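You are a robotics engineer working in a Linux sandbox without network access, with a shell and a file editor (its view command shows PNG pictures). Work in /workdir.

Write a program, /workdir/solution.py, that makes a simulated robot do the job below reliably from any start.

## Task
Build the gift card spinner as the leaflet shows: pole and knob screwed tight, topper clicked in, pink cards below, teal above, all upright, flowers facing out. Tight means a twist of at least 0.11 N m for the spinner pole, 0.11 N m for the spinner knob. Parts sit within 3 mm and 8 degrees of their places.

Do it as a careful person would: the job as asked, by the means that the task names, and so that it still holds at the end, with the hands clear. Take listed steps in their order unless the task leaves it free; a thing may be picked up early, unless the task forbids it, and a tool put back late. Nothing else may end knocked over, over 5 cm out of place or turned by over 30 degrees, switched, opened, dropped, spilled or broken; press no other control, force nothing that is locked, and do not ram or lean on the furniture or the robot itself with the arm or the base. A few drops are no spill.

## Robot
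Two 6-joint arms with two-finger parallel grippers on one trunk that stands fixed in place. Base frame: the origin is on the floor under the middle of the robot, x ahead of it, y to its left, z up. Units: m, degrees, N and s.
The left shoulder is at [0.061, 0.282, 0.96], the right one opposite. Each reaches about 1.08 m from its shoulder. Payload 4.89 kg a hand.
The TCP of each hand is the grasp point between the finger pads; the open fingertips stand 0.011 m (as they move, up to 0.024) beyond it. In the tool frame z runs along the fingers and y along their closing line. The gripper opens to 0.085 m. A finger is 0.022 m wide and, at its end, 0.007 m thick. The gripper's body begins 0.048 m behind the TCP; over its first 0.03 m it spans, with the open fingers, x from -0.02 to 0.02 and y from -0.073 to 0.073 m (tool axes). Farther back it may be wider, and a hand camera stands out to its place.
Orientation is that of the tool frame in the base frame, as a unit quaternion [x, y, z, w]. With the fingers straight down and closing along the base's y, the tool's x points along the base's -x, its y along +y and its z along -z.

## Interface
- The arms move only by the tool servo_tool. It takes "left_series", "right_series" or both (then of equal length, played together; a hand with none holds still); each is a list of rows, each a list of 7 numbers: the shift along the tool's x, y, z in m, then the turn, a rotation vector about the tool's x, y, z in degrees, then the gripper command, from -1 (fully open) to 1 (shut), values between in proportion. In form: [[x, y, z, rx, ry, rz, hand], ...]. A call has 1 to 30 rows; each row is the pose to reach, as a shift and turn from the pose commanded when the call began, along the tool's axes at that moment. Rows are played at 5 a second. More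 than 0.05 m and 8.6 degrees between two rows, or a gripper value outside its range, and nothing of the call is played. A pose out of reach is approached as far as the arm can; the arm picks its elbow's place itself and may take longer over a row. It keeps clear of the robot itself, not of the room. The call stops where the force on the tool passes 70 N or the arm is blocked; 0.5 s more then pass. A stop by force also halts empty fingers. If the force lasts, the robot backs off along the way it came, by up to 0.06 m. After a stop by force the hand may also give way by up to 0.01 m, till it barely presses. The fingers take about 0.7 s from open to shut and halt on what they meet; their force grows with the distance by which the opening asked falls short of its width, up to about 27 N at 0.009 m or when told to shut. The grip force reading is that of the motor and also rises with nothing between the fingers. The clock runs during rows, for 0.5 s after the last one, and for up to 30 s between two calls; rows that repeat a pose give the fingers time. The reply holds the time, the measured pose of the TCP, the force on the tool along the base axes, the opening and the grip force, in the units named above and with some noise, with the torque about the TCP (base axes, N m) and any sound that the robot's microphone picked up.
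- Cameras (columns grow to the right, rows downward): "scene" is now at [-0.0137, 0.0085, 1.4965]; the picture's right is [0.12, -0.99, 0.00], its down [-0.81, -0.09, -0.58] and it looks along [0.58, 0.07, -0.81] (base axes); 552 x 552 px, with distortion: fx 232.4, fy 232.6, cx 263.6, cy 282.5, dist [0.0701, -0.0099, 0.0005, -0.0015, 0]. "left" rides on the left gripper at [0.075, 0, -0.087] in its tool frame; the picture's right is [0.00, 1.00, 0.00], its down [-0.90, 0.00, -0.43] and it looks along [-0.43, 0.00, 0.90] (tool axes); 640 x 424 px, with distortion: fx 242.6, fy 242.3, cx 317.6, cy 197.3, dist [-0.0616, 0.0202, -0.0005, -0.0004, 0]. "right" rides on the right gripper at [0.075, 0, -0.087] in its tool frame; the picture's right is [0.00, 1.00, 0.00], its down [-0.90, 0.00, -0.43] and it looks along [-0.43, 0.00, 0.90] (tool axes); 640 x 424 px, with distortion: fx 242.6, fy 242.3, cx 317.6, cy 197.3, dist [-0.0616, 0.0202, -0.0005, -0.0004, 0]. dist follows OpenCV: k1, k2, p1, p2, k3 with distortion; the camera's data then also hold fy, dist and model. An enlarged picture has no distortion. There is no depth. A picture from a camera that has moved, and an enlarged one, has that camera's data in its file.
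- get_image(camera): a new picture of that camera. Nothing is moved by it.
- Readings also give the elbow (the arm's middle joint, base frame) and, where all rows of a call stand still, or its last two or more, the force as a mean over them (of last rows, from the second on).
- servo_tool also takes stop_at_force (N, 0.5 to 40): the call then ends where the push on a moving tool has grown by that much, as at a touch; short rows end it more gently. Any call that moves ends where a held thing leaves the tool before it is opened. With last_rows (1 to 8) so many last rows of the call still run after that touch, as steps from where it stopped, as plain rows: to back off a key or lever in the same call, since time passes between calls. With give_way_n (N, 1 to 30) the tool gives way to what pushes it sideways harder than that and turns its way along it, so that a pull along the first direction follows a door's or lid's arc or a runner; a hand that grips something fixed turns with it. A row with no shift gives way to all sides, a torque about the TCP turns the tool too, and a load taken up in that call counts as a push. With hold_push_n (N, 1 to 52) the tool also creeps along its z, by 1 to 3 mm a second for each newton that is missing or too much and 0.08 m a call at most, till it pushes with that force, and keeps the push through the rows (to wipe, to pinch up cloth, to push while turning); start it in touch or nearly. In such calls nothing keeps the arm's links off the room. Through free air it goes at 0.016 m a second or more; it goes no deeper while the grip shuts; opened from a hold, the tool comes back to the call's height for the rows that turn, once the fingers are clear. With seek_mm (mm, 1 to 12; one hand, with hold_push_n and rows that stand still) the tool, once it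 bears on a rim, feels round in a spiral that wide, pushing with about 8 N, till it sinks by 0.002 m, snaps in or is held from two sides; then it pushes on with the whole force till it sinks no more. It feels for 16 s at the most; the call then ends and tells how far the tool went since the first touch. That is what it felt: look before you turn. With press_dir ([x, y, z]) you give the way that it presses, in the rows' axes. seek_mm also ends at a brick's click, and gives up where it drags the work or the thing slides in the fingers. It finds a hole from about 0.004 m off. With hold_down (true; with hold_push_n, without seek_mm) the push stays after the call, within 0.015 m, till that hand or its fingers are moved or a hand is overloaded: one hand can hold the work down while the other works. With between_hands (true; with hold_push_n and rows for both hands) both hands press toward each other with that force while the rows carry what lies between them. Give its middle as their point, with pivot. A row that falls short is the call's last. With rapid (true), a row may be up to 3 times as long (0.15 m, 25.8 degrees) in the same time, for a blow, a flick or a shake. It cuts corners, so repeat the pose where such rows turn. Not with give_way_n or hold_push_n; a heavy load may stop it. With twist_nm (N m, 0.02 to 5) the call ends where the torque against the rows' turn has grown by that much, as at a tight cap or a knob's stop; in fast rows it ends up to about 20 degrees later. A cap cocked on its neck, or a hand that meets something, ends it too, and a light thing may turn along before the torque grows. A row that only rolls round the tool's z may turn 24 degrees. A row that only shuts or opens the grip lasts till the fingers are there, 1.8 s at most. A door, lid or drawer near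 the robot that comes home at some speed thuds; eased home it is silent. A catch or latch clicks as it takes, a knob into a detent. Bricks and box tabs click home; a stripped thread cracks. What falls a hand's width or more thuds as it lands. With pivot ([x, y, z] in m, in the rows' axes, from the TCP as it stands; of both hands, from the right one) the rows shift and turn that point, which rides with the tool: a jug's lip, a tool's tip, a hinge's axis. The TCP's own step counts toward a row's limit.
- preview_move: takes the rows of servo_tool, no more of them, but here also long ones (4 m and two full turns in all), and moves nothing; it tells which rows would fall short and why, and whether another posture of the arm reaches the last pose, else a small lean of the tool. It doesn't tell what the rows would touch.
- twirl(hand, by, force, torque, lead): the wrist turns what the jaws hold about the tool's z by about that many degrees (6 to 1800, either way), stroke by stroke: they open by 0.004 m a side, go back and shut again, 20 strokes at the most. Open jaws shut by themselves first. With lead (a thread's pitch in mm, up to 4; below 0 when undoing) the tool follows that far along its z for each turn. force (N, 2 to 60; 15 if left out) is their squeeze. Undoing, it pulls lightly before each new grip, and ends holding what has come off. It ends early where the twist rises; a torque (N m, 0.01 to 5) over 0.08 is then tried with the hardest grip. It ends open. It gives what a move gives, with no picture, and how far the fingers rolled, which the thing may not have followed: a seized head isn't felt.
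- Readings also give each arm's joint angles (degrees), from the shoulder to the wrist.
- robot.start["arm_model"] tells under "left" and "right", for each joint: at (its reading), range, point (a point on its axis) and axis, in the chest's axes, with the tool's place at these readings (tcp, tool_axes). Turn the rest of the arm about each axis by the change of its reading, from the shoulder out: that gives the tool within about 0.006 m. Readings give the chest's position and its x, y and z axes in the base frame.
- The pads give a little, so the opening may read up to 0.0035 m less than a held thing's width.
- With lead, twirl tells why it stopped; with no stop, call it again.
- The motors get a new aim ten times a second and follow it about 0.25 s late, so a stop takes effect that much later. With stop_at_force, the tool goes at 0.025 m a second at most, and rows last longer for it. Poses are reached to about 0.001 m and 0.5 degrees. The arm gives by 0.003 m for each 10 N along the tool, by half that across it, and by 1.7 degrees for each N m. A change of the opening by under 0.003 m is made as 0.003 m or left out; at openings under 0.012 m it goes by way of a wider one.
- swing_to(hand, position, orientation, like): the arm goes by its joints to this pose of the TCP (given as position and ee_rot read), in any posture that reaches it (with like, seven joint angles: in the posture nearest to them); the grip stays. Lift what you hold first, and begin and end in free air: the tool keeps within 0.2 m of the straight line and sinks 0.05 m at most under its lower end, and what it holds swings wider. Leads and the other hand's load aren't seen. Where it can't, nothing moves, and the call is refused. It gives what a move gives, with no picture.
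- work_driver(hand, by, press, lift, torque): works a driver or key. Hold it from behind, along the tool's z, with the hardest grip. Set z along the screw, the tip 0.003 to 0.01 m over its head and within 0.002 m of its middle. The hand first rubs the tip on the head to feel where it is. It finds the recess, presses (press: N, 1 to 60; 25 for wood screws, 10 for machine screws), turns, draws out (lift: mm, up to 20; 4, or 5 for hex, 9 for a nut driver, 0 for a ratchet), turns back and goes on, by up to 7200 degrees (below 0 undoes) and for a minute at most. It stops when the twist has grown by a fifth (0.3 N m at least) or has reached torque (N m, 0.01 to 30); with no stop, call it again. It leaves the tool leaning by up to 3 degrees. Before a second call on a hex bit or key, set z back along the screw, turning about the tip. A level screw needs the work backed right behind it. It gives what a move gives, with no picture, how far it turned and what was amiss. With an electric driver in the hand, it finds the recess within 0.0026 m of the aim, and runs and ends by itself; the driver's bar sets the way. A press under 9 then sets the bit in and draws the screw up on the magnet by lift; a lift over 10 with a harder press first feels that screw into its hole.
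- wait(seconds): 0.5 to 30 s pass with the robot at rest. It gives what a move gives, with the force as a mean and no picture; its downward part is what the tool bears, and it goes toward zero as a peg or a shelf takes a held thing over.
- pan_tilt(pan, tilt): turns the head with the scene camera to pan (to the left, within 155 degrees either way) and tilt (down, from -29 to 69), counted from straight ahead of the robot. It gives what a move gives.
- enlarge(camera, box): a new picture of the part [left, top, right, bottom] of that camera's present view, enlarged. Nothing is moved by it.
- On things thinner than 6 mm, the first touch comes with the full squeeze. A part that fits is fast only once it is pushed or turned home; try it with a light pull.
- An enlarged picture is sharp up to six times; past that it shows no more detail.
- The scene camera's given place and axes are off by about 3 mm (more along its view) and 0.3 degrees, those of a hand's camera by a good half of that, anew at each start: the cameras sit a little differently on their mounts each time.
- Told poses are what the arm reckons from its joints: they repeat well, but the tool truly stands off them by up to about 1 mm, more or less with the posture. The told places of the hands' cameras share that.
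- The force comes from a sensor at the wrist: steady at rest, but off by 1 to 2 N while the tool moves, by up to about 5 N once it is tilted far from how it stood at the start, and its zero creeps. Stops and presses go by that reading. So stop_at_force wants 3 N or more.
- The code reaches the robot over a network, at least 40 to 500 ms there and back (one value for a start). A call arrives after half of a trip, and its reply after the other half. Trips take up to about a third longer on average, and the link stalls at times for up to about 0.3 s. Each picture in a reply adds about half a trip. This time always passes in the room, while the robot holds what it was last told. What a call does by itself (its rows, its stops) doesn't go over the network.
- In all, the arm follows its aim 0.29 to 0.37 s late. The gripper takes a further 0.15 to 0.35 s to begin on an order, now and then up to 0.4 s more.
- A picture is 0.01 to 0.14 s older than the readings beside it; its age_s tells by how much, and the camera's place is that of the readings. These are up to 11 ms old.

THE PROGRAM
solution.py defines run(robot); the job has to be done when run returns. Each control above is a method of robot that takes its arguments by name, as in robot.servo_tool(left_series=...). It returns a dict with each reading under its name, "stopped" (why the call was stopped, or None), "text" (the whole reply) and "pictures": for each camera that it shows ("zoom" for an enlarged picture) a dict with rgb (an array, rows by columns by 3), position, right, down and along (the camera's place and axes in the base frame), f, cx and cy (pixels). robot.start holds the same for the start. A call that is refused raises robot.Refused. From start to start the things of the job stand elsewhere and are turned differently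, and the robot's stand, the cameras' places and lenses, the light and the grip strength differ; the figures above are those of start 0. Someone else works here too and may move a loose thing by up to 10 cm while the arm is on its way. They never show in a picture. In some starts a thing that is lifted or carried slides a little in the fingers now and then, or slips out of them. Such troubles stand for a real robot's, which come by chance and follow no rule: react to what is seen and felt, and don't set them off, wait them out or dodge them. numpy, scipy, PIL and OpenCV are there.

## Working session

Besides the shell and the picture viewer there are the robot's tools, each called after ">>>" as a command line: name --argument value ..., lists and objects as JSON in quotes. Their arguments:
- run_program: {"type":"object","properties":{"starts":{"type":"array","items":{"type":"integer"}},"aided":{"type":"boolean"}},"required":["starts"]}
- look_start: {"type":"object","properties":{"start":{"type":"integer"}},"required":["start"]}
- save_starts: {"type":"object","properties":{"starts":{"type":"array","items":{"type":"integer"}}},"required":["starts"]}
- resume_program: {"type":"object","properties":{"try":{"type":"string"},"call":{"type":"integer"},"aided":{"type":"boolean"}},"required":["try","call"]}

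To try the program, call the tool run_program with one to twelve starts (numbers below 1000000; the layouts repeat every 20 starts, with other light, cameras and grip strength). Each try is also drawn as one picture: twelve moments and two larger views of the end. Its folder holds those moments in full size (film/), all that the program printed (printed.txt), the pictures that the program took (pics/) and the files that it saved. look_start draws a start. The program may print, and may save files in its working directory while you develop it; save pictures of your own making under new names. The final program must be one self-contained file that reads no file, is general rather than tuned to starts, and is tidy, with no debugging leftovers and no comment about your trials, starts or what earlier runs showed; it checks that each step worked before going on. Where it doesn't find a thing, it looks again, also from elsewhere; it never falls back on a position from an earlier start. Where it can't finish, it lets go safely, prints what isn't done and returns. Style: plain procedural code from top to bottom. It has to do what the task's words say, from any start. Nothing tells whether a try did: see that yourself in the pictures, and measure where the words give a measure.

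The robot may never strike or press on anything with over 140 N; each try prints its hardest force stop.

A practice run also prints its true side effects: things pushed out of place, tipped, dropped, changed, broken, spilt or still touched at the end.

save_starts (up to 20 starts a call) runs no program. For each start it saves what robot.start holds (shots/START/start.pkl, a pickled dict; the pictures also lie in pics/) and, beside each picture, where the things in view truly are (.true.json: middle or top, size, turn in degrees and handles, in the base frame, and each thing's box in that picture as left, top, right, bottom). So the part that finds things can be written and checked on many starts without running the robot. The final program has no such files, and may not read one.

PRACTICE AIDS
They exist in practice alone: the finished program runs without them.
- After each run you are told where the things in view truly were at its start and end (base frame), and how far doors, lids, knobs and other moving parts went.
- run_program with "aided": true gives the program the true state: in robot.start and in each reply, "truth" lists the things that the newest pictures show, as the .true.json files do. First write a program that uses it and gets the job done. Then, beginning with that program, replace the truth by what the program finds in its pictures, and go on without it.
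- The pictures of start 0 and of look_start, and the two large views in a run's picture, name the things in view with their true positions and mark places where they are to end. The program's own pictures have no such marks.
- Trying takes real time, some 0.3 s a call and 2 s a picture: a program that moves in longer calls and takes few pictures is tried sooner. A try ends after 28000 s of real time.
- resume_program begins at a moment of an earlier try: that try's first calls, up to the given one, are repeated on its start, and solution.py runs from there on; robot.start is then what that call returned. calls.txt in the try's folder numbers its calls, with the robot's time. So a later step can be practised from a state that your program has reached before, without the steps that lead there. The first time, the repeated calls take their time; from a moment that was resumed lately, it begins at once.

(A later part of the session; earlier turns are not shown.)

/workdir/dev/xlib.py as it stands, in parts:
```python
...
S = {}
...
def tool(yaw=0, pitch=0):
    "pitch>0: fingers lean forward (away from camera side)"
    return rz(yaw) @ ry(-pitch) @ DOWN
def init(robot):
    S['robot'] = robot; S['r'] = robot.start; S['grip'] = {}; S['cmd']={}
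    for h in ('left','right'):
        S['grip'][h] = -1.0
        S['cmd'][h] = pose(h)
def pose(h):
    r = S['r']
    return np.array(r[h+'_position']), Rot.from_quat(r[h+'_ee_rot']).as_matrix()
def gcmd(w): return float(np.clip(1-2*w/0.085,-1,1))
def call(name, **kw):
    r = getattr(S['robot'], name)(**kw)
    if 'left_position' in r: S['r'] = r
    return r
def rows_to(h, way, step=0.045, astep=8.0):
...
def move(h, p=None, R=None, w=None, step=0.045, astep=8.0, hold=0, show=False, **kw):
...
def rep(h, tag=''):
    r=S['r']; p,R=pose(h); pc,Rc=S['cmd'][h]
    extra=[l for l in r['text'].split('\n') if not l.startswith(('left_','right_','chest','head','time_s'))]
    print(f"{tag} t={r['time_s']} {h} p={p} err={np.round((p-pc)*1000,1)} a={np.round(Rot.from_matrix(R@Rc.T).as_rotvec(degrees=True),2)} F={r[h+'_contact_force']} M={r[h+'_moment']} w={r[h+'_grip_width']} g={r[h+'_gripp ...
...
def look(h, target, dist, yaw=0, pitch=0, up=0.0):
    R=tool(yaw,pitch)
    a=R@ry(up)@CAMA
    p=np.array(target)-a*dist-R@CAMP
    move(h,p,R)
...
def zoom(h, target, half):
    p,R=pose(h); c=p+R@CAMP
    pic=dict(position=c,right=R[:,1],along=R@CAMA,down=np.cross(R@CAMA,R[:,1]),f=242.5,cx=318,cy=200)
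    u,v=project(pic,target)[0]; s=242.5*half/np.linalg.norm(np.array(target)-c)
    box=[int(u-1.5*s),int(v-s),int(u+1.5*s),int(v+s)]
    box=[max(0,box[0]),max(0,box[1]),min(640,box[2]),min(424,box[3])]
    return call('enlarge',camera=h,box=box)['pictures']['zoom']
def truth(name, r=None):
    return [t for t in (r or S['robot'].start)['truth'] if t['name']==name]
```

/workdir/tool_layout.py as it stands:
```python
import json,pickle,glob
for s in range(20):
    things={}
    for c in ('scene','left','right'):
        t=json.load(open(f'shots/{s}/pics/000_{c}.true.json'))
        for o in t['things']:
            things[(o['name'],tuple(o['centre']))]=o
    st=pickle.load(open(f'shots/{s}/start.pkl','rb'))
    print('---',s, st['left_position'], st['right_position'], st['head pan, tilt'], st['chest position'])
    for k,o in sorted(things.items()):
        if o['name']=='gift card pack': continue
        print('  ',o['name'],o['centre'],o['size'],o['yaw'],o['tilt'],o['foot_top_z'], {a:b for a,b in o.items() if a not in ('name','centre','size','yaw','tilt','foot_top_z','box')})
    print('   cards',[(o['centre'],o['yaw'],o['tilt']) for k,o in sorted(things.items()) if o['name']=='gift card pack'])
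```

>>> run_program --starts '[0]' --aided true

```text
start 0: the program ran to its end; ended at 7 s after 8 calls; force stops 0; side effects: none; picture: runs/003_start0/film.png
truly, at the start (base frame, m): spinner foot middle [0.876, 0.076, 0.777], turned -104.0 degrees; bearing ring middle [0.597, 0.159, 0.746], turned -2.0 degrees; card carousel middle [0.733, 0.273, 0.757], turned -75.0 degrees; gift card pack middle [0.652, 0.414, 0.786], turned -88.0 degrees; gift card pack middle [0.744, 0.418, 0.786], turned -88.0 degrees; gift card pack middle [0.745, -0.321, 0.786], turned -70.0 degrees; gift card pack middle [0.789, -0.305, 0.786], turned -70.0 degrees; card carousel middle [0.726, -0.115, 0.757], turned 60.0 degrees; gift card pack middle [0.698, 0.416, 0.786], turned -88.0 degrees; gift card pack middle [0.79, 0.42, 0.786], turned -88.0 degrees; gift card pack middle [0.702, -0.337, 0.786], turned -70.0 degrees; gift card pack middle [0.832, -0.289, 0.786], turned -70.0 degrees; spinner pole middle [0.844, -0.097, 0.803], turned -129.0 degrees; spinner knob middle [0.714, 0.157, 0.754], turned -74.0 degrees; price topper middle [0.974, -0.074, 0.746], turned 99.0 degrees; slotted card holder middle [0.767, -0.313, 0.752], turned -70.0 degrees
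truly, at the end (base frame, m): spinner foot middle [0.876, 0.076, 0.777], turned -104.0 degrees; bearing ring middle [0.597, 0.159, 0.746], turned -2.0 degrees; card carousel middle [0.733, 0.273, 0.757], turned -75.0 degrees; gift card pack middle [0.652, 0.414, 0.786], turned -88.0 degrees; gift card pack middle [0.744, 0.418, 0.786], turned -88.0 degrees; gift card pack middle [0.745, -0.321, 0.786], turned -70.0 degrees; gift card pack middle [0.789, -0.305, 0.786], turned -70.0 degrees; card carousel middle [0.726, -0.115, 0.757], turned 60.0 degrees; gift card pack middle [0.698, 0.416, 0.786], turned -88.0 degrees; gift card pack middle [0.79, 0.42, 0.786], turned -88.0 degrees; gift card pack middle [0.702, -0.337, 0.786], turned -70.0 degrees; gift card pack middle [0.832, -0.289, 0.786], turned -70.0 degrees; spinner pole middle [0.844, -0.097, 0.803], turned -129.0 degrees; spinner knob middle [0.714, 0.157, 0.754], turned -74.0 degrees; price topper middle [0.974, -0.074, 0.746], turned 99.0 degrees; sign block middle [0.88, -0.155, 0.751], turned -90.0 degrees
['name', 'centre', 'size', 'yaw', 'tilt', 'foot_top_z']
 t=1.7 left p=[0.4993 0.4506 1.0798] err=[-0.7  0.6 -0.2] a=[-0.23 -0.11  0.  ] F=[-0.5, -0.7, -0.3] M=[0.09, -0.06, 0.0] w=0.0853 g=0.1 ["left joints allow a turn about the tool's z of: [150.0, -190.0]"]
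 t=4.5 right p=[0.7999 0.0497 1.0805] err=[-0.1 -0.3  0.5] a=[0.07 0.27 0.15] F=[1.1, 2.0, 0.1] M=[-0.2, 0.18, -0.2] w=0.0853 g=0.0 ["right joints allow a turn about the tool's z of: [150.0, -190.0]"]
time_s: 4.5
left_position: [0.4995, 0.4504, 1.0799]
left_ee_rot: [0.0, 1.0, 0.0, 0.0]
left_contact_force: [0.2, -0.1, -0.1]
left_moment: [0.01, 0.02, 0.0]
left_grip_width: 0.0853
left_gripper_force: 0.0
left_joint angles: [-21.6, -9.2, 0.0, 107.6, 98.4, 90.0, -21.6]
left_elbow: [-0.0001, 0.3891, 1.38]
right_position: [0.7999, 0.0497, 1.0805]
right_ee_rot: [-0.001, 0.941, 0.001, 0.34]
right_contact_force: [1.1, 2.0, 0.1]
right_moment: [-0.2, 0.18, -0.2]
right_grip_width: 0.0853
right_gripper_force: 0.0
right_joint angles: [28.4, 40.0, 0.0, 61.5, 137.7, 107.6, 22.6]
right_elbow: [0.2973, -0.2839, 1.2859]
right joints allow a turn about the tool's z of: [150.0, -190.0]
chest position: [0.0, 0.0002, 0.9599]
chest axes: [[1.0, 0.0001, 0.0], [-0.0001, 1.0, 0.0], [0.0, 0.0, 1.0]]
head pan, tilt: [6.7, 54.3] dict_keys([])
```

View /workdir/runs/003_start0/pics/001_right.png

```text
The path /workdir/runs/003_start0/pics/001_right.png does not exist. Please provide a valid path.
```

View /workdir/runs/003_start0/pics/002_zoom.png

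```text
The path /workdir/runs/003_start0/pics/002_zoom.png does not exist. Please provide a valid path.
```

```bash
cd /workdir; ls runs/003_start0/pics; cat runs/003_start0/calls.txt | cut -c1-200
```

```text
000_left.json
000_left.png
000_right.json
000_right.png
000_scene.json
000_scene.png
003_right.json
003_right.png
004_zoom.json
004_zoom.png
006_zoom.json
006_zoom.png
007_zoom.json
007_zoom.png
008_zoom.json
008_zoom.png
009_zoom.json
009_zoom.png
1 1.7 s servo_tool
2 4.5 s servo_tool
3 4.8 s get_image
4 5.2 s enlarge
5 5.7 s enlarge
6 6.1 s enlarge
7 6.5 s enlarge
8 7.0 s enlarge
```

View /workdir/runs/003_start0/pics/003_right.png

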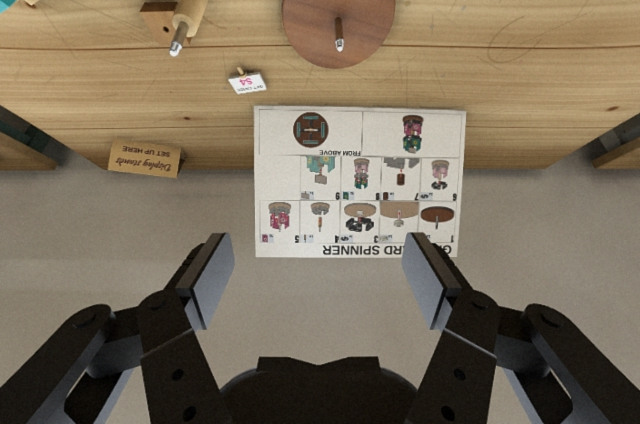

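View /workdir/runs/003_start0/pics/004_zoom.png

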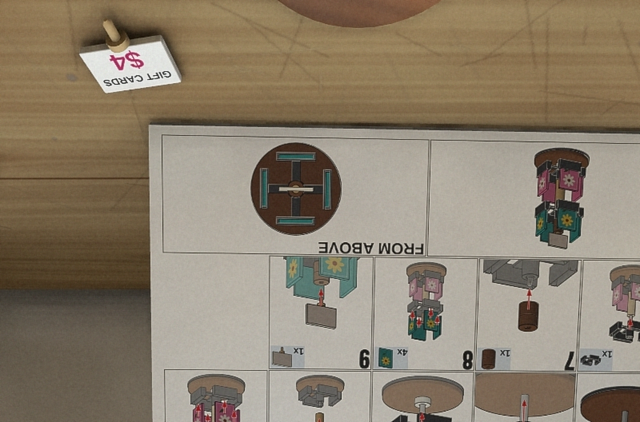

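```bash
cd /workdir; cat > x1.py <<'EOF'
from PIL import Image
def sv(pic,name):
    Image.fromarray(pic['rgb']).save(name+'.png')
    json.dump({k:(np.array(v).tolist() if k!='model' else v) for k,v in pic.items() if k!='rgb'},open(name+'.json','w'))
def run(robot):
    init(robot)
    move('left',[0.45,0.5,1.08])
    move('right',[0.80,0.05,1.08],tool(0,40))
    for i,b in enumerate(([250,170,360,245],[358,170,468,245],[250,140,360,215],[358,140,468,215],[275,105,350,155],[375,105,450,155])):
        sv(call('enlarge',camera='right',box=b)['pictures']['zoom'],f'leaf{i}')
    h='right'
    move(h,[0.7,0.0,1.05],tool(0,0))
    for name,idx,d,half in (('spinner foot',0,0.25,0.09),('spinner pole',0,0.27,0.08),('price topper',0,0.27,0.04),('card carousel',1,0.25,0.08),('spinner knob',0,0.22,0.03),('bearing ring',0,0.22,0.03)):
        t=truth(name)[idx]
        c=np.array(t['centre'])
        look(h,c,d,0,0,up=-8)
        rep(h,name)
        sv(zoom(h,c,half),name.split()[1]+'_a')
        if name in('spinner foot','spinner pole'):
            top=c.copy(); top[2]=t['foot_top_z'][1]-0.015
            sv(zoom(h,top,0.025),name.split()[1]+'_top')
        move(h,S['cmd'][h][0]*[1,1,0]+[0,0,1.0])
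    # knob ends
    t=truth('spinner knob')[0]; c=np.array(t['centre'])
    for k,yaw in enumerate((t['yaw']-90+180,t['yaw']-90+180-170)):
        look(h,c,0.25,yaw if k==0 else -60,15,up=-8); rep(h)
        sv(zoom(h,c,0.03),f'knob_e{k}')
        move(h,S['cmd'][h][0]*[1,1,0]+[0,0,1.0])
    t=truth('slotted card holder')[0]; c=np.array(t['centre'])+[0,0,0.03]
    move(h,[0.65,-0.3,1.05],tool(0,0))
    for k,yaw in enumerate((20,-70,-150)):
        look(h,c,0.3,yaw,10,up=-8); rep(h)
        sv(zoom(h,c,0.1),f'cards{k}')
        move(h,S['cmd'][h][0]*[1,1,0]+[0,0,1.05])
EOF
cat dev/xlib.py x1.py > solution.py
cat > dev/mont.py <<'EOF'
import sys
from PIL import Image
# usage: mont.py out cols scale rot files...
out,cols,sc,rot=sys.argv[1],int(sys.argv[2]),float(sys.argv[3]),int(sys.argv[4])
ims=[Image.open(f).convert('RGB').rotate(rot,expand=True) for f in sys.argv[5:]]
w=int(max(i.width for i in ims)*sc);h=int(max(i.height for i in ims)*sc)
W=Image.new('RGB',(w*cols,h*((len(ims)+cols-1)//cols)))
for k,i in enumerate(ims): W.paste(i.resize((int(i.width*sc),int(i.height*sc)),Image.LANCZOS),((k%cols)*w,(k//cols)*h))
W.save(out)
EOF
```

```text
(no output)
```

>>> run_program --starts '[0]' --aided true

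```text
start 0: the program ran to its end; ended at 66 s after 45 calls; force stops 0; side effects: none; picture: runs/004_start0/film.png
truly, at the start (base frame, m): spinner foot middle [0.876, 0.076, 0.777], turned -104.0 degrees; bearing ring middle [0.597, 0.159, 0.746], turned -2.0 degrees; card carousel middle [0.733, 0.273, 0.757], turned -75.0 degrees; gift card pack middle [0.652, 0.414, 0.786], turned -88.0 degrees; gift card pack middle [0.744, 0.418, 0.786], turned -88.0 degrees; gift card pack middle [0.745, -0.321, 0.786], turned -70.0 degrees; gift card pack middle [0.789, -0.305, 0.786], turned -70.0 degrees; card carousel middle [0.726, -0.115, 0.757], turned 60.0 degrees; gift card pack middle [0.698, 0.416, 0.786], turned -88.0 degrees; gift card pack middle [0.79, 0.42, 0.786], turned -88.0 degrees; gift card pack middle [0.702, -0.337, 0.786], turned -70.0 degrees; gift card pack middle [0.832, -0.289, 0.786], turned -70.0 degrees; spinner pole middle [0.844, -0.097, 0.803], turned -129.0 degrees; spinner knob middle [0.714, 0.157, 0.754], turned -74.0 degrees; price topper middle [0.974, -0.074, 0.746], turned 99.0 degrees; slotted card holder middle [0.767, -0.313, 0.752], turned -70.0 degrees
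truly, at the end (base frame, m): spinner foot middle [0.876, 0.076, 0.777], turned -104.0 degrees; bearing ring middle [0.639, 0.201, 0.746], turned -4.0 degrees; card carousel middle [0.733, 0.273, 0.757], turned -75.0 degrees; gift card pack middle [0.652, 0.414, 0.786], turned -88.0 degrees; gift card pack middle [0.744, 0.418, 0.786], turned -88.0 degrees; gift card pack middle [0.745, -0.321, 0.786], turned -70.0 degrees; gift card pack middle [0.789, -0.305, 0.786], turned -70.0 degrees; card carousel middle [0.726, -0.115, 0.757], turned 60.0 degrees; gift card pack middle [0.698, 0.416, 0.786], turned -88.0 degrees; gift card pack middle [0.79, 0.42, 0.786], turned -88.0 degrees; gift card pack middle [0.702, -0.337, 0.786], turned -70.0 degrees; gift card pack middle [0.832, -0.289, 0.786], turned -70.0 degrees; spinner pole middle [0.844, -0.097, 0.803], turned -129.0 degrees; spinner knob middle [0.714, 0.157, 0.754], turned -74.0 degrees; price topper middle [0.974, -0.074, 0.746], turned 99.0 degrees; sign block middle [0.88, -0.155, 0.751], turned -90.0 degrees
spinner foot t=12.8 right p=[0.8131 0.0757 0.8995] err=[ 0.3 -0.3  1.2] a=[-0.23 -0.23  0.  ] F=[0.4, -0.6, 0.2] M=[0.07, 0.03, 0.01] w=0.0853 g=0.2 ["right joints allow a turn about the tool's z of: [150.0, -200.0]"]
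spinner pole t=17.7 right p=[ 0.769  -0.0976  0.8725] err=[ -0.8  -0.6 -68.5] a=[ 0.46 -0.46 -0.  ] F=[-0.1, -0.1, 0.0] M=[0.02, 0.0, 0.01] w=0.0853 g=0.1 ["right joints allow a turn about the tool's z of: [160.0, -190.0]"]
price topper t=22.0 right p=[ 0.8988 -0.0747  0.8168] err=[ -1.   -0.7 -67.2] a=[ 0.23 -0.23 -0.  ] F=[0.1, -0.3, 0.7] M=[0.01, 0.02, 0.01] w=0.0853 g=0.0 ["right joints allow a turn about the tool's z of: [160.0, -190.0]"]
card carousel t=26.7 right p=[ 0.6608 -0.1164  0.7976] err=[ -2.   -1.4 -80.7] a=[ 0.34 -0.92 -0.  ] F=[0.0, -0.3, 0.5] M=[0.04, 0.02, 0.01] w=0.0853 g=0.1 ["right joints allow a turn about the tool's z of: [160.0, -190.0]"]
spinner knob t=31.3 right p=[0.6655 0.1563 0.7708] err=[ -1.9  -0.7 -79.5] a=[ 0.11 -0.57 -0.  ] F=[0.1, -0.7, 0.0] M=[0.1, 0.01, 0.0] w=0.0853 g=0.2 ["right joints allow a turn about the tool's z of: [140.0, -210.0]"]
bearing ring t=35.7 right p=[0.5487 0.1579 0.762 ] err=[ -1.7  -1.1 -80.3] a=[ 0.34 -0.8  -0.  ] F=[0.3, -0.5, 0.0] M=[0.08, 0.05, 0.01] w=0.0853 g=0.1 ["right joints allow a turn about the tool's z of: [130.0, -210.0]"]
 t=40.0 right p=[0.6236 0.1305 0.7758] err=[ -1.5  -1.  -79.1] a=[ 0.51 -0.37 -0.05] F=[0.1, 0.4, 0.6] M=[-0.05, 0.05, 0.0] w=0.0853 g=0.1 ["right joints allow a turn about the tool's z of: [150.0, -190.0]"]
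 t=45.3 right p=[0.6666 0.2357 0.7757] err=[ -1.2  -1.4 -79.2] a=[ 0.19 -0.64  0.02] F=[-0.1, 0.3, 0.1] M=[-0.03, -0.01, 0.02] w=0.0853 g=0.0 ["right joints allow a turn about the tool's z of: [70.0, -270.0]"]
 t=52.9 right p=[ 0.6536 -0.3549  0.8198] err=[  -2.7   -1.6 -107. ] a=[ 0.45 -0.64 -0.09] F=[0.0, -0.1, 0.6] M=[0.0, 0.03, 0.01] w=0.0853 g=0.0 ["right joints allow a turn about the tool's z of: [200.0, -140.0]"]
 t=58.5 right p=[ 0.724  -0.2048  0.8218] err=[  -2.7   -2.5 -105. ] a=[ 0.27 -0.84 -0.14] F=[-0.4, -0.1, 0.1] M=[0.01, -0.07, 0.02] w=0.0853 g=0.2 ["right joints allow a turn about the tool's z of: [90.0, -250.0]"]
 t=63.9 right p=[ 0.8665 -0.2564  0.8233] err=[  -2.5   -2.3 -103.5] a=[ 0.32 -0.54 -0.12] F=[-0.2, -0.5, -0.1] M=[0.04, -0.04, 0.02] w=0.0853 g=0.0 ["right joints allow a turn about the tool's z of: [20.0, -320.0]"]
```

```bash
cd /workdir; ls runs/004_start0; cd runs/004_start0; python3 ../../dev/mont.py /workdir/m.png 2 1 180 leaf0.png leaf1.png leaf2.png leaf3.png leaf4.png leaf5.png;  python3 ../../dev/mont.py /workdir/m2.png 3 0.9 180 foot_a.png foot_top.png pole_a.png pole_top.png topper_a.png carousel_a.png knob_a.png ring_a.png knob_e0.png knob_e1.png cards0.png cards2.png
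```

```text
calls.txt
cards0.json
cards0.png
cards1.json
cards1.png
cards2.json
cards2.png
carousel_a.json
carousel_a.png
film
film.png
foot_a.json
foot_a.png
foot_top.json
foot_top.png
knob_a.json
knob_a.png
knob_e0.json
knob_e0.png
knob_e1.json
knob_e1.png
leaf0.json
leaf0.png
leaf1.json
leaf1.png
leaf2.json
leaf2.png
leaf3.json
leaf3.png
leaf4.json
leaf4.png
leaf5.json
leaf5.png
pics
pole_a.json
pole_a.png
pole_top.json
pole_top.png
printed.txt
ring_a.json
ring_a.png
solution.py
topper_a.json
topper_a.png
```

View /workdir/m.png

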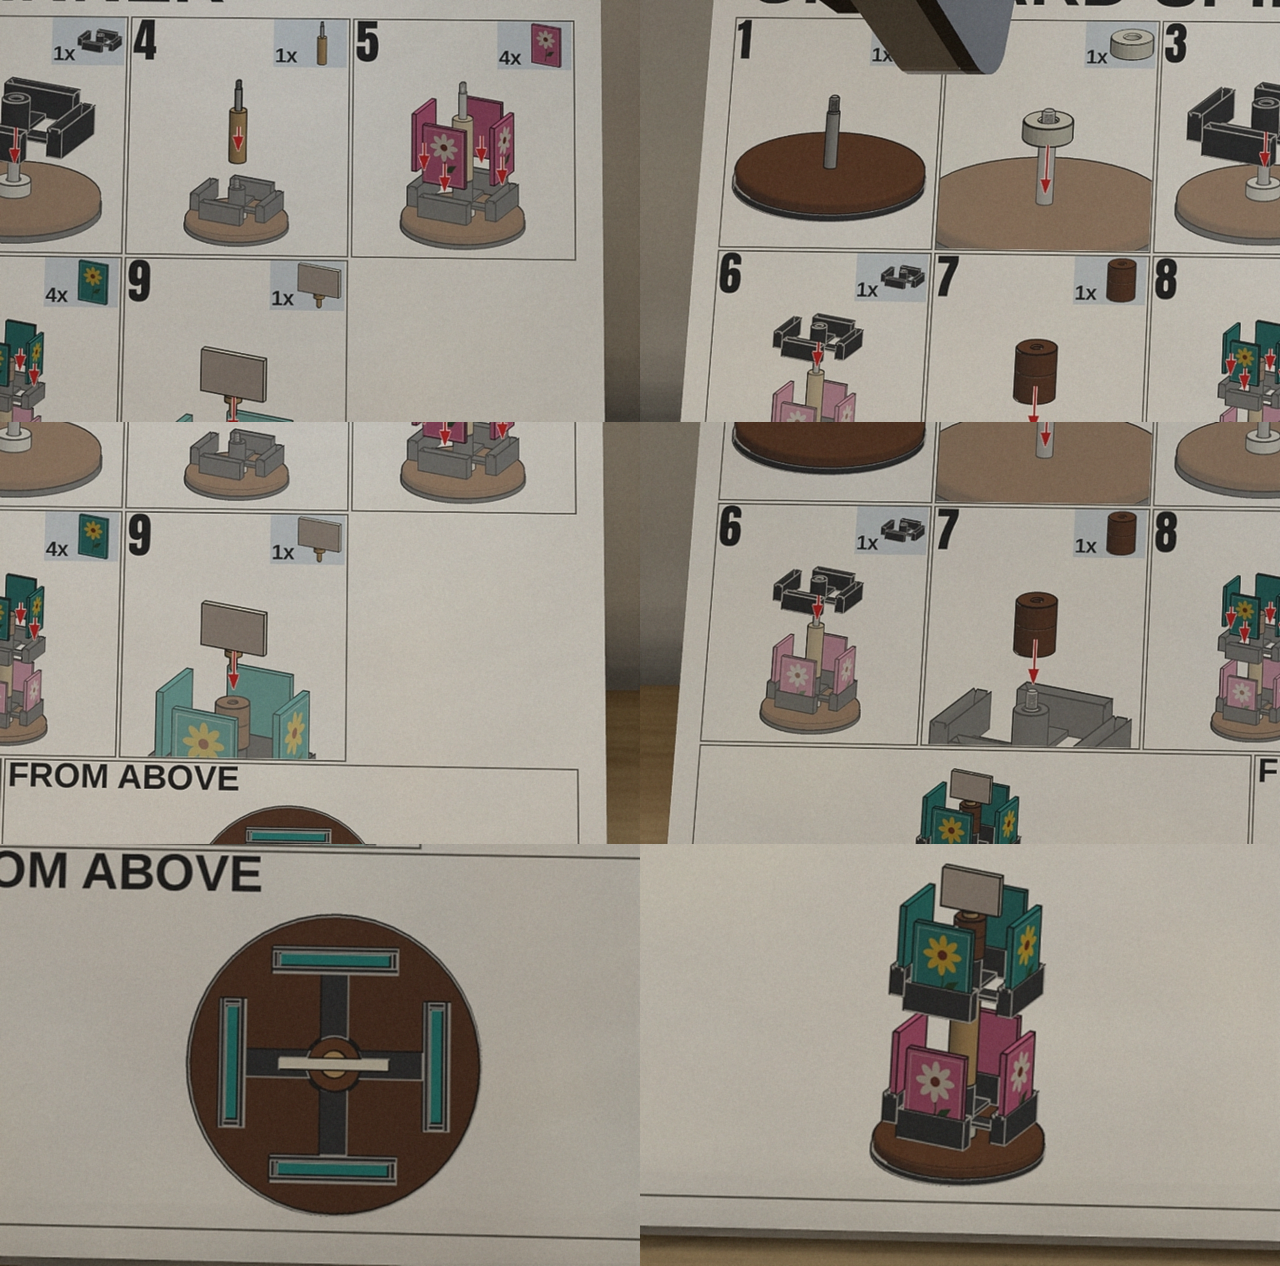

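View /workdir/m2.png

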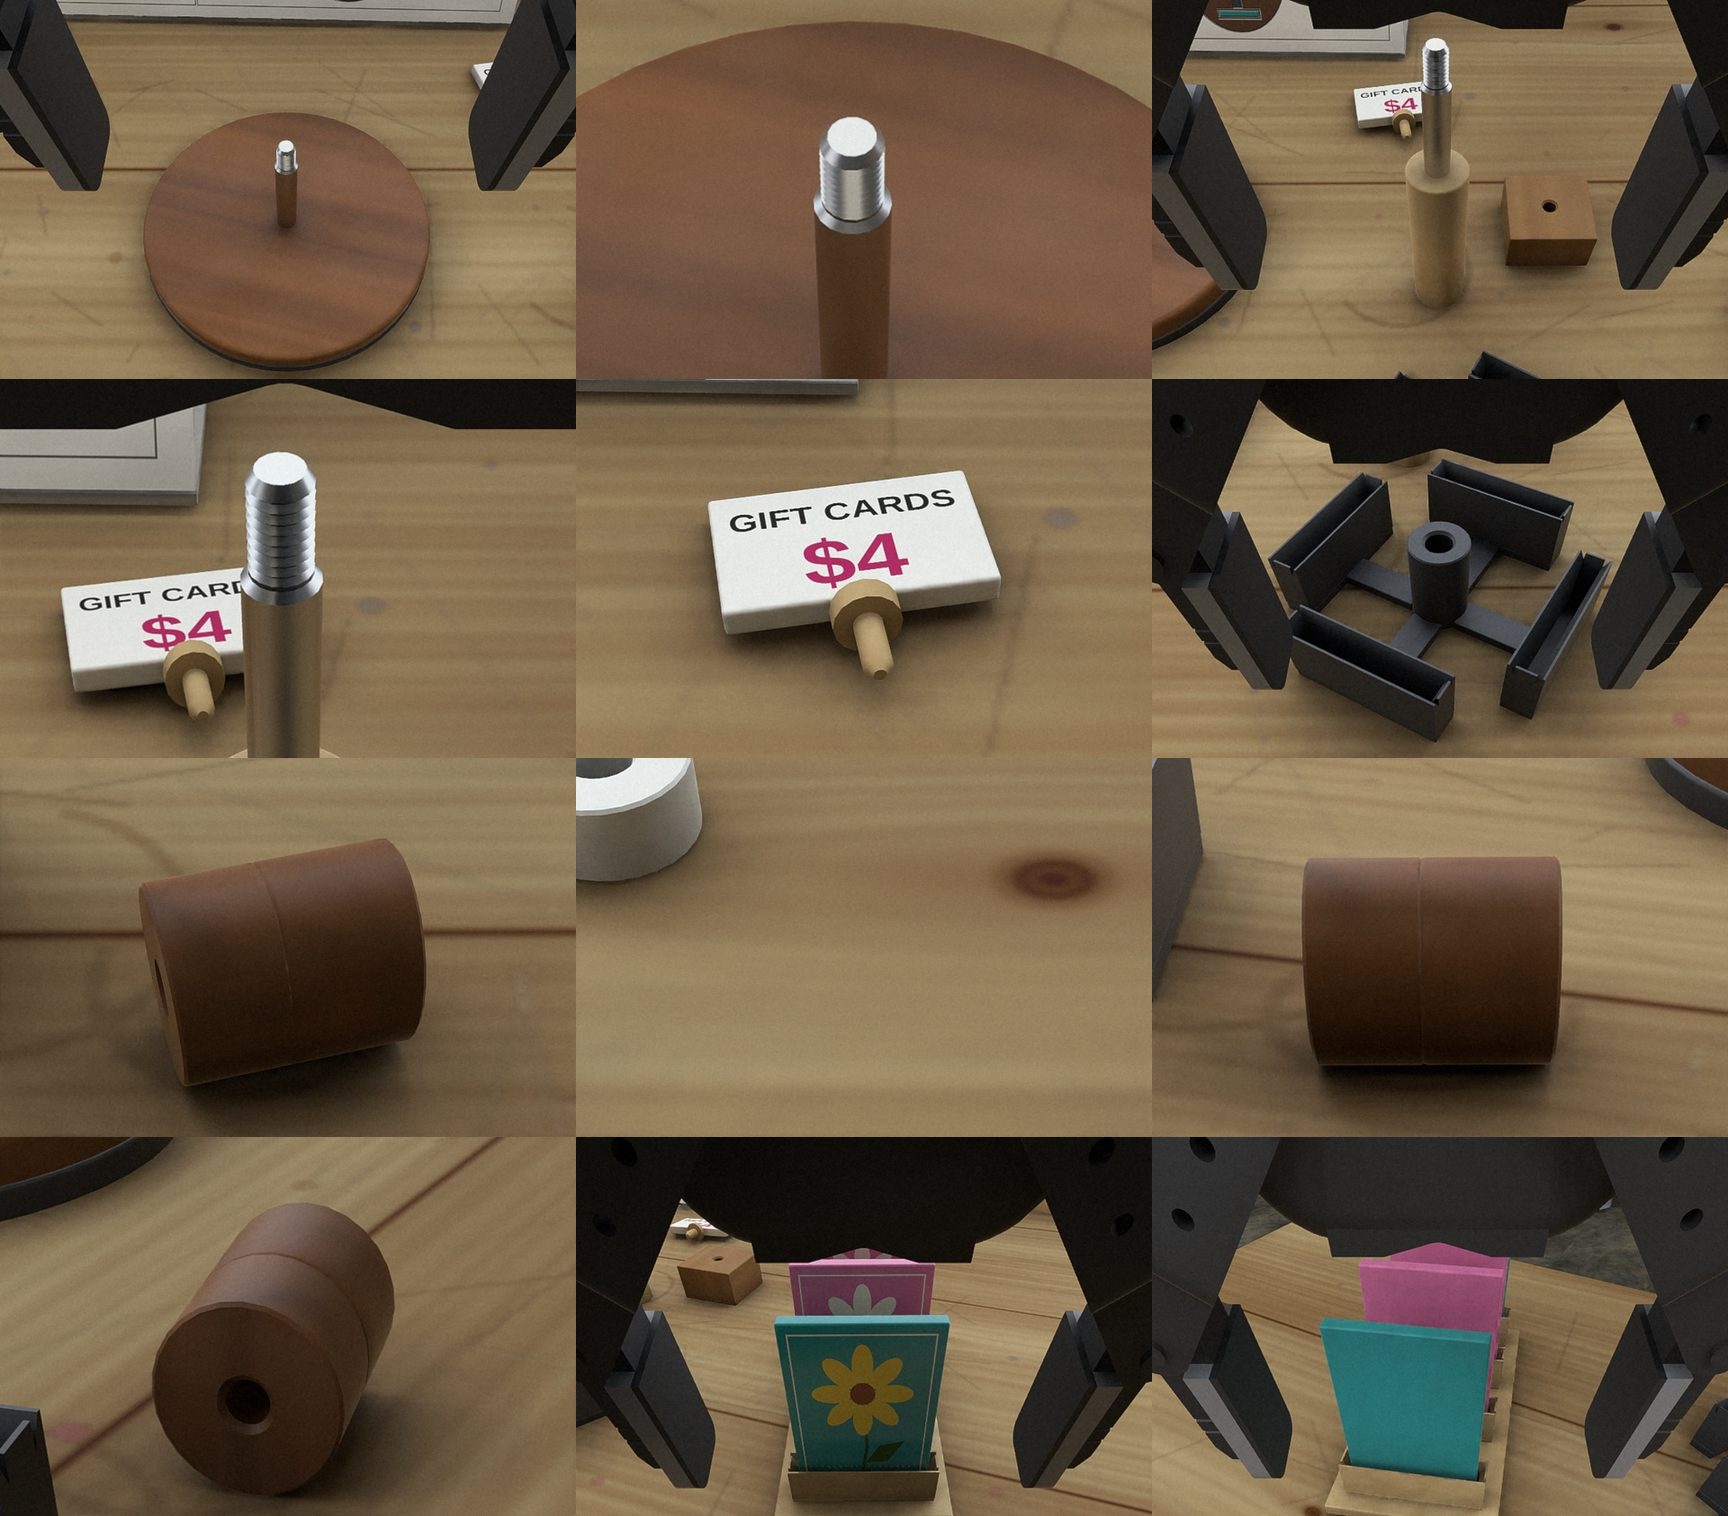

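```bash
cd /workdir
cat > dev/xlib2.py <<'EOF'
from PIL import Image
def sv(pic,name):
    Image.fromarray(pic['rgb']).save(name+'.png')
    d={k:(np.array(v).tolist() if k!='model' else v) for k,v in pic.items() if k!='rgb'}
    d['read']={k:v for k,v in S['r'].items() if k.startswith(('left_','right_','time'))}
    d['truth']=S['r'].get('truth')
    json.dump(d,open(name+'.json','w'))
def move(h, p=None, R=None, w=None, step=0.045, astep=8.0, hold=2, show=False, **kw):
    S['cmd'][h]=pose(h)
    p0,R0=S['cmd'][h]
    p = p0 if p is None else np.array(p,float); R = R0 if R is None else R
    if w is not None: S['grip'][h]=gcmd(w)
    path = rows_to(h, [(p,R)], step, astep); path += [path[-1]]*hold
    while path:
        part, path = path[:30], path[30:]
        p0,R0=S['cmd'][h]
        rows=[[*(R0.T@(q-p0)), *Rot.from_matrix(R0.T@Q).as_rotvec(degrees=True), S['grip'][h]] for q,Q in part]
        r=call('servo_tool', **{h+'_series':[[float(x) for x in row] for row in rows]}, **kw)
        S['cmd'][h]=part[-1]
        if r['stopped']: print('STOP', r['stopped']); break
    if show: rep(h, show if isinstance(show,str) else '')
    return r
def rep(h, tag=''):
    r=S['r']; p,R=pose(h); pc,Rc=S['cmd'][h]
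    extra=[l for l in r['text'].split('\n') if not l.startswith(('left_','right_','chest','head','time_s')) and 'joints allow' not in l]
    print(f"{tag} t={r['time_s']} p={p} e={np.round((p-pc)*1000,1)} a={np.round(Rot.from_matrix(R@Rc.T).as_rotvec(degrees=True),1)} F={r[h+'_contact_force']} M={r[h+'_moment']} w={r[h+'_grip_width']} g={r[h+'_gripper_force']}", extra if extra else '')
def grip(h,w,show=False,n=1):
    S['grip'][h]=gcmd(w)
    call('servo_tool',**{h+'_series':[[0,0,0,0,0,0,S['grip'][h]]]*n})
    if show: rep(h,show)
def up(h,z): 
    p,R=pose(h); move(h,[p[0],p[1],z])
def tip(w): return 0.011+np.sqrt(0.05715**2-(w/2-0.0049)**2)-0.0435
def near(name,p):
    T=[t for t in S['r'].get('truth',[]) if t['name']==name]
    return min(T,key=lambda t:np.linalg.norm(np.array(t['centre'])[:len(p)]-p)) if T else None
def tr(h,*names):
    call('get_image',camera=h)
    for t in S['r']['truth']:
        if t['name'] in names: print('   truth',t['name'],t['centre'],t['yaw'],t['tilt'],t['foot_top_z'])
def inhand(h,name):
    sv(call('enlarge',camera=h,box=[200,140,440,340])['pictures']['zoom'],name)
EOF
cat > x1.py <<'EOF'
def run(robot):
    init(robot)
    h='left'
    move('right',[0.40,-0.5,1.05])
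    F=np.array(truth('spinner foot')[0]['centre'])
    # finger length vs opening
    move(h,[0.52,0.15,0.9],tool(0))
    for w in (0.085,0.056,0.028):
        move(h,[0.52,0.15,0.775],tool(0),w=w,hold=4)
        move(h,[0.52,0.15,0.745],step=0.002,hold=0,stop_at_force=4,show=f'table w={w}')
        up(h,0.78)
    up(h,0.9)
    # ring
    c=np.array(truth('bearing ring')[0]['centre'])
    move(h,[c[0],c[1],0.9],tool(0),w=0.05)
    tr(h,'bearing ring'); c=np.array(near('bearing ring',c)['centre'])
    move(h,[c[0],c[1],0.80],tool(0)); move(h,[c[0],c[1],0.7665],tool(0),show='at ring')
    grip(h,0,'shut'); inhand(h,'ring_0')
    up(h,0.87); rep(h,'lifted'); inhand(h,'ring_1')
    move(h,[F[0],F[1],0.87],tool(0));move(h,[F[0],F[1],0.85],tool(0),show='over'); inhand(h,'ring_2')
    tr(h,'bearing ring')
    move(h,[F[0],F[1],0.775],tool(0),step=0.004,hold=0,stop_at_force=5,show='ring down')
    grip(h,0.05); up(h,0.9); tr(h,'bearing ring','spinner foot')
    # carousel
    t=max(truth('card carousel'),key=lambda t:t['centre'][1]); c=np.array(t['centre'])
    yaw=(t['yaw']+45)%90-45
    move(h,[c[0],c[1],0.9],tool(yaw),w=0.04)
    tr(h,'card carousel'); c=np.array(near('card carousel',c)['centre'])
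    move(h,[c[0],c[1],0.82],tool(yaw)); move(h,[c[0],c[1],0.778],tool(yaw),step=0.005,stop_at_force=5,show='at car')
    grip(h,0,'shut'); inhand(h,'car_0')
    up(h,0.89); rep(h,'lifted'); inhand(h,'car_1')
    move(h,[F[0],F[1],0.89],tool(0));move(h,[F[0],F[1],0.865],tool(0),show='over'); inhand(h,'car_2')
    tr(h,'card carousel')
    move(h,[F[0],F[1],0.795],tool(0),step=0.004,hold=0,stop_at_force=5,show='car down')
    grip(h,0.04); up(h,0.93); tr(h,'card carousel','spinner foot')
    # pole
    c=np.array(truth('spinner pole')[0]['centre'])
    move(h,[c[0],c[1],0.93],tool(0),w=0.05,show='over pole')
    tr(h,'spinner pole'); c=np.array(near('spinner pole',c)['centre'])
    move(h,[c[0],c[1],0.822],tool(0),step=0.005,stop_at_force=5,show='at pole')
    grip(h,0,'shut'); inhand(h,'pole_0')
    up(h,0.92); rep(h,'lifted'); inhand(h,'pole_1')
    move(h,[F[0],F[1],0.92],tool(0));move(h,[F[0],F[1],0.905],tool(0),show='over'); inhand(h,'pole_2')
    move(h,[F[0],F[1],0.87],tool(0),step=0.002,hold=0,stop_at_force=4,show='pole down')
    tr(h,'spinner pole')
EOF
cat dev/xlib.py dev/xlib2.py x1.py > solution.py
```

```text
(no output)
```

>>> run_program --starts '[19]' --aided true

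```text
start 19: the program ran to its end; ended at 84 s after 56 calls; force stops 0; side effects: rack pole is still touched; picture: runs/005_start19/film.png
truly, at the start (base frame, m): spinner foot middle [0.74, 0.07, 0.777], turned -90.0 degrees; bearing ring middle [0.79, 0.264, 0.746], turned 151.0 degrees; card carousel middle [0.636, 0.27, 0.757], turned 100.0 degrees; gift card pack middle [0.601, 0.404, 0.786], turned -73.0 degrees; gift card pack middle [0.688, 0.431, 0.786], turned -73.0 degrees; gift card pack middle [0.636, -0.269, 0.786], turned -97.0 degrees; gift card pack middle [0.682, -0.274, 0.786], turned -97.0 degrees; card carousel middle [0.63, -0.107, 0.757], turned 156.0 degrees; gift card pack middle [0.645, 0.418, 0.786], turned -73.0 degrees; gift card pack middle [0.732, 0.445, 0.786], turned -73.0 degrees; gift card pack middle [0.59, -0.264, 0.786], turned -97.0 degrees; gift card pack middle [0.727, -0.28, 0.786], turned -97.0 degrees; spinner pole middle [0.85, 0.022, 0.803], turned -105.0 degrees; spinner knob middle [0.875, 0.176, 0.754], turned 1.0 degrees; price topper middle [0.606, 0.03, 0.746], turned 101.0 degrees; slotted card holder middle [0.667, 0.424, 0.752], turned -73.0 degrees
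truly, at the end (base frame, m): spinner foot middle [0.74, 0.07, 0.777], turned -90.0 degrees; bearing ring middle [0.729, 0.299, 0.746], turned 155.0 degrees; card carousel middle [0.74, 0.07, 0.773], turned 93.0 degrees; gift card pack middle [0.636, -0.269, 0.786], turned -97.0 degrees; gift card pack middle [0.682, -0.274, 0.786], turned -97.0 degrees; card carousel middle [0.63, -0.107, 0.757], turned 156.0 degrees; gift card pack middle [0.59, -0.264, 0.786], turned -97.0 degrees; gift card pack middle [0.727, -0.28, 0.786], turned -97.0 degrees; spinner pole middle [0.74, 0.07, 0.871], turned -104.0 degrees; spinner knob middle [0.875, 0.176, 0.754], turned 1.0 degrees; price topper middle [0.606, 0.03, 0.746], turned 101.0 degrees; sign block middle [0.83, -0.155, 0.751], turned -90.0 degrees; leaflet middle [1.034, 0.14, 0.873], turned -95.0 degrees; slotted card holder middle [0.659, -0.272, 0.752], turned -97.0 degrees; slotted card holder middle [0.667, 0.424, 0.752], turned -73.0 degrees
ot [0.74, 0.07, 0.777] -90.0 0 [0.74, 0.815]
   truth bearing ring [0.729, 0.299, 0.746] 155.0 0 [0.74, 0.752]
   truth card carousel [0.636, 0.27, 0.757] 100.0 0 [0.74, 0.774]
   truth card carousel [0.63, -0.107, 0.757] 156.0 0 [0.74, 0.774]
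at car t=50.9 p=[0.6353 0.2702 0.7782] e=[-0.7  0.2  0.2] a=[-0.   0.5  0.1] F=[0.0, -0.1, 0.5] M=[0.01, 0.01, 0.0] w=0.0399 g=0.0 
shut t=52.2 p=[0.6354 0.2702 0.7783] e=[-0.6  0.2  0.3] a=[-0.   0.5  0.1] F=[-0.2, 0.0, 1.5] M=[0.05, 0.07, 0.0] w=0.0239 g=29.2 
lifted t=54.3 p=[0.6349 0.2703 0.89  ] e=[-0.5  0.1  0. ] a=[0. 0. 0.] F=[-0.2, -0.3, -0.7] M=[0.05, -0.04, -0.01] w=0.0239 g=29.7 
over t=58.2 p=[0.7398 0.07   0.8653] e=[-0.2  0.   0.3] a=[ 0.  -0.1 -0.3] F=[0.6, -0.1, -0.4] M=[0.03, 0.08, -0.02] w=0.0239 g=29.7 
   truth card carousel [0.74, 0.07, 0.842] 92.0 1 [0.825, 0.86]
   truth card carousel [0.63, -0.107, 0.757] 156.0 0 [0.74, 0.774]
car down t=63.1 p=[0.7399 0.0702 0.7958] e=[-0.1  0.2  0.8] a=[-0.  -0.   0.2] F=[0.6, -0.4, 1.6] M=[0.08, 0.08, 0.01] w=0.0239 g=30.1 
   truth spinner foot [0.74, 0.07, 0.777] -90.0 0 [0.74, 0.815]
   truth card carousel [0.74, 0.07, 0.773] 93.0 0 [0.756, 0.79]
   truth card carousel [0.63, -0.107, 0.757] 156.0 0 [0.74, 0.774]
over pole t=68.3 p=[0.8505 0.0219 0.9295] e=[ 0.5 -0.1 -0.5] a=[-0.   0.1  0.2] F=[-0.1, -0.4, 0.0] M=[0.05, -0.02, 0.0] w=0.0502 g=0.1 
   truth spinner pole [0.85, 0.022, 0.803] -105.0 0 [0.74, 0.867]
at pole t=74.0 p=[0.8501 0.022  0.8223] e=[0.1 0.  0.3] a=[ 0.   0.1 -0.2] F=[0.0, 0.3, 0.8] M=[-0.05, 0.0, 0.0] w=0.0502 g=0.1 
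shut t=75.5 p=[0.8501 0.022  0.8225] e=[0.1 0.  0.5] a=[ 0.1  0.  -0.2] F=[0.1, 0.3, 0.5] M=[-0.01, -0.01, 0.02] w=0.0247 g=29.4 
lifted t=77.6 p=[0.8499 0.0218 0.9195] e=[-0.2 -0.2 -0.5] a=[-0.1  0.1  0. ] F=[0.2, 0.1, -0.6] M=[-0.01, 0.02, -0.01] w=0.0247 g=29.1 
over t=81.0 p=[0.7399 0.0701 0.9046] e=[-0.1  0.1 -0.4] a=[-0.5  0.2  0.2] F=[0.3, -0.5, -0.5] M=[0.08, 0.04, 0.01] w=0.0247 g=29.4 
STOP stopped in row 9 (left hand): the force on the tool changed by as much as was asked; the commanded pose now lies on the row's line, as far along as the tool got
pole down t=83.8 p=[0.7402 0.0705 0.8904] e=[ 0.2  0.5 20.4] a=[ 0.1 -0.2  0.2] F=[-0.5, 0.5, 0.5] M=[-0.05, -0.03, 0.0] w=0.0247 g=29.9 ["stopped in row 9 (left hand): the force on the tool changed by as much as was asked; the commanded pose now lies on the row's line, as far along as the tool got"]
   truth spinner pole [0.74, 0.07, 0.871] -104.0 0 [0.808, 0.935]
```

```bash
cd /workdir; cat runs/*start19/printed.txt
```

```text
STOP stopped in row 15 (left hand): the force on the tool changed by as much as was asked; the commanded pose now lies on the row's line, as far along as the tool got
table w=0.085 t=11.2 p=[0.5202 0.1497 0.7505] e=[ 0.2 -0.3  5.5] a=[0. 0. 0.] F=[0.0, -0.7, 0.3] M=[0.09, 0.01, 0.01] w=0.0851 g=0.0 ["stopped in row 15 (left hand): the force on the tool changed by as much as was asked; the commanded pose now lies on the row's line, as far along as the tool got"]
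STOP stopped in row 11 (left hand): the force on the tool changed by as much as was asked; the commanded pose now lies on the row's line, as far along as the tool got
table w=0.056 t=17.0 p=[0.5198 0.1499 0.7596] e=[-0.2 -0.1 14.6] a=[0. 0. 0.] F=[0.3, -0.2, 0.4] M=[0.01, 0.0, 0.0] w=0.0562 g=0.0 ["stopped in row 11 (left hand): the force on the tool changed by as much as was asked; the commanded pose now lies on the row's line, as far along as the tool got"]
STOP stopped in row 8 (left hand): the force on the tool changed by as much as was asked; the commanded pose now lies on the row's line, as far along as the tool got
table w=0.028 t=22.3 p=[0.5207 0.1501 0.7634] e=[ 0.7  0.1 18.4] a=[0. 0. 0.] F=[0.3, -0.2, 0.7] M=[0.04, 0.01, 0.01] w=0.0285 g=0.0 ["stopped in row 8 (left hand): the force on the tool changed by as much as was asked; the commanded pose now lies on the row's line, as far along as the tool got"]
   truth bearing ring [0.79, 0.264, 0.746] 151.0 0 [0.74, 0.752]
at ring t=31.1 p=[0.7896 0.2641 0.7666] e=[-0.4  0.1  0.1] a=[0. 0. 0.] F=[-0.1, -0.3, 0.0] M=[0.05, -0.01, 0.02] w=0.0505 g=0.0 
shut t=32.6 p=[0.7895 0.2641 0.7667] e=[-0.5  0.1  0.2] a=[0. 0. 0.] F=[-0.2, -0.3, 0.4] M=[0.05, -0.02, 0.01] w=0.0 g=24.2 
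lifted t=34.6 p=[0.7895 0.264  0.8703] e=[ 0.  -0.1  0.3] a=[0. 0. 0.] F=[-0.1, -0.6, -0.1] M=[0.1, -0.02, -0.02] w=0.0 g=24.1 
over t=38.4 p=[0.7401 0.0708 0.8499] e=[ 0.1  0.8 -0.1] a=[0. 0. 0.] F=[-0.2, 0.0, 0.2] M=[0.0, -0.04, 0.02] w=0.0 g=24.3 
   truth bearing ring [0.729, 0.299, 0.746] 155.0 0 [0.74, 0.752]
STOP stopped in row 5 (left hand): the force on the tool changed by as much as was asked; the commanded pose now lies on the row's line, as far along as the tool got
ring down t=40.7 p=[0.7402 0.0706 0.8387] e=[ 0.2  0.6 63.7] a=[0. 0. 0.] F=[0.2, -0.3, 0.8] M=[0.03, 0.0, 0.03] w=0.0 g=24.1 ["stopped in row 5 (left hand): the force on the tool changed by as much as was asked; the commanded pose now lies on the row's line, as far along as the tool got"]
   truth spinner foot [0.74, 0.07, 0.777] -90.0 0 [0.74, 0.815]
   truth bearing ring [0.729, 0.299, 0.746] 155.0 0 [0.74, 0.752]
   truth card carousel [0.636, 0.27, 0.757] 100.0 0 [0.74, 0.774]
   truth card carousel [0.63, -0.107, 0.757] 156.0 0 [0.74, 0.774]
at car t=50.9 p=[0.6353 0.2702 0.7782] e=[-0.7  0.2  0.2] a=[-0.   0.5  0.1] F=[0.0, -0.1, 0.5] M=[0.01, 0.01, 0.0] w=0.0399 g=0.0 
shut t=52.2 p=[0.6354 0.2702 0.7783] e=[-0.6  0.2  0.3] a=[-0.   0.5  0.1] F=[-0.2, 0.0, 1.5] M=[0.05, 0.07, 0.0] w=0.0239 g=29.2 
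lifted t=54.3 p=[0.6349 0.2703 0.89  ] e=[-0.5  0.1  0. ] a=[0. 0. 0.] F=[-0.2, -0.3, -0.7] M=[0.05, -0.04, -0.01] w=0.0239 g=29.7 
over t=58.2 p=[0.7398 0.07   0.8653] e=[-0.2  0.   0.3] a=[ 0.  -0.1 -0.3] F=[0.6, -0.1, -0.4] M=[0.03, 0.08, -0.02] w=0.0239 g=29.7 
   truth card carousel [0.74, 0.07, 0.842] 92.0 1 [0.825, 0.86]
   truth card carousel [0.63, -0.107, 0.757] 156.0 0 [0.74, 0.774]
car down t=63.1 p=[0.7399 0.0702 0.7958] e=[-0.1  0.2  0.8] a=[-0.  -0.   0.2] F=[0.6, -0.4, 1.6] M=[0.08, 0.08, 0.01] w=0.0239 g=30.1 
   truth spinner foot [0.74, 0.07, 0.777] -90.0 0 [0.74, 0.815]
   truth card carousel [0.74, 0.07, 0.773] 93.0 0 [0.756, 0.79]
   truth card carousel [0.63, -0.107, 0.757] 156.0 0 [0.74, 0.774]
over pole t=68.3 p=[0.8505 0.0219 0.9295] e=[ 0.5 -0.1 -0.5] a=[-0.   0.1  0.2] F=[-0.1, -0.4, 0.0] M=[0.05, -0.02, 0.0] w=0.0502 g=0.1 
   truth spinner pole [0.85, 0.022, 0.803] -105.0 0 [0.74, 0.867]
at pole t=74.0 p=[0.8501 0.022  0.8223] e=[0.1 0.  0.3] a=[ 0.   0.1 -0.2] F=[0.0, 0.3, 0.8] M=[-0.05, 0.0, 0.0] w=0.0502 g=0.1 
shut t=75.5 p=[0.8501 0.022  0.8225] e=[0.1 0.  0.5] a=[ 0.1  0.  -0.2] F=[0.1, 0.3, 0.5] M=[-0.01, -0.01, 0.02] w=0.0247 g=29.4 
lifted t=77.6 p=[0.8499 0.0218 0.9195] e=[-0.2 -0.2 -0.5] a=[-0.1  0.1  0. ] F=[0.2, 0.1, -0.6] M=[-0.01, 0.02, -0.01] w=0.0247 g=29.1 
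over t=81.0 p=[0.7399 0.0701 0.9046] e=[-0.1  0.1 -0.4] a=[-0.5  0.2  0.2] F=[0.3, -0.5, -0.5] M=[0.08, 0.04, 0.01] w=0.0247 g=29.4 
STOP stopped in row 9 (left hand): the force on the tool changed by as much as was asked; the commanded pose now lies on the row's line, as far along as the tool got
pole down t=83.8 p=[0.7402 0.0705 0.8904] e=[ 0.2  0.5 20.4] a=[ 0.1 -0.2  0.2] F=[-0.5, 0.5, 0.5] M=[-0.05, -0.03, 0.0] w=0.0247 g=29.9 ["stopped in row 9 (left hand): the force on the tool changed by as much as was asked; the commanded pose now lies on the row's line, as far along as the tool got"]
   truth spinner pole [0.74, 0.07, 0.871] -104.0 0 [0.808, 0.935]
```

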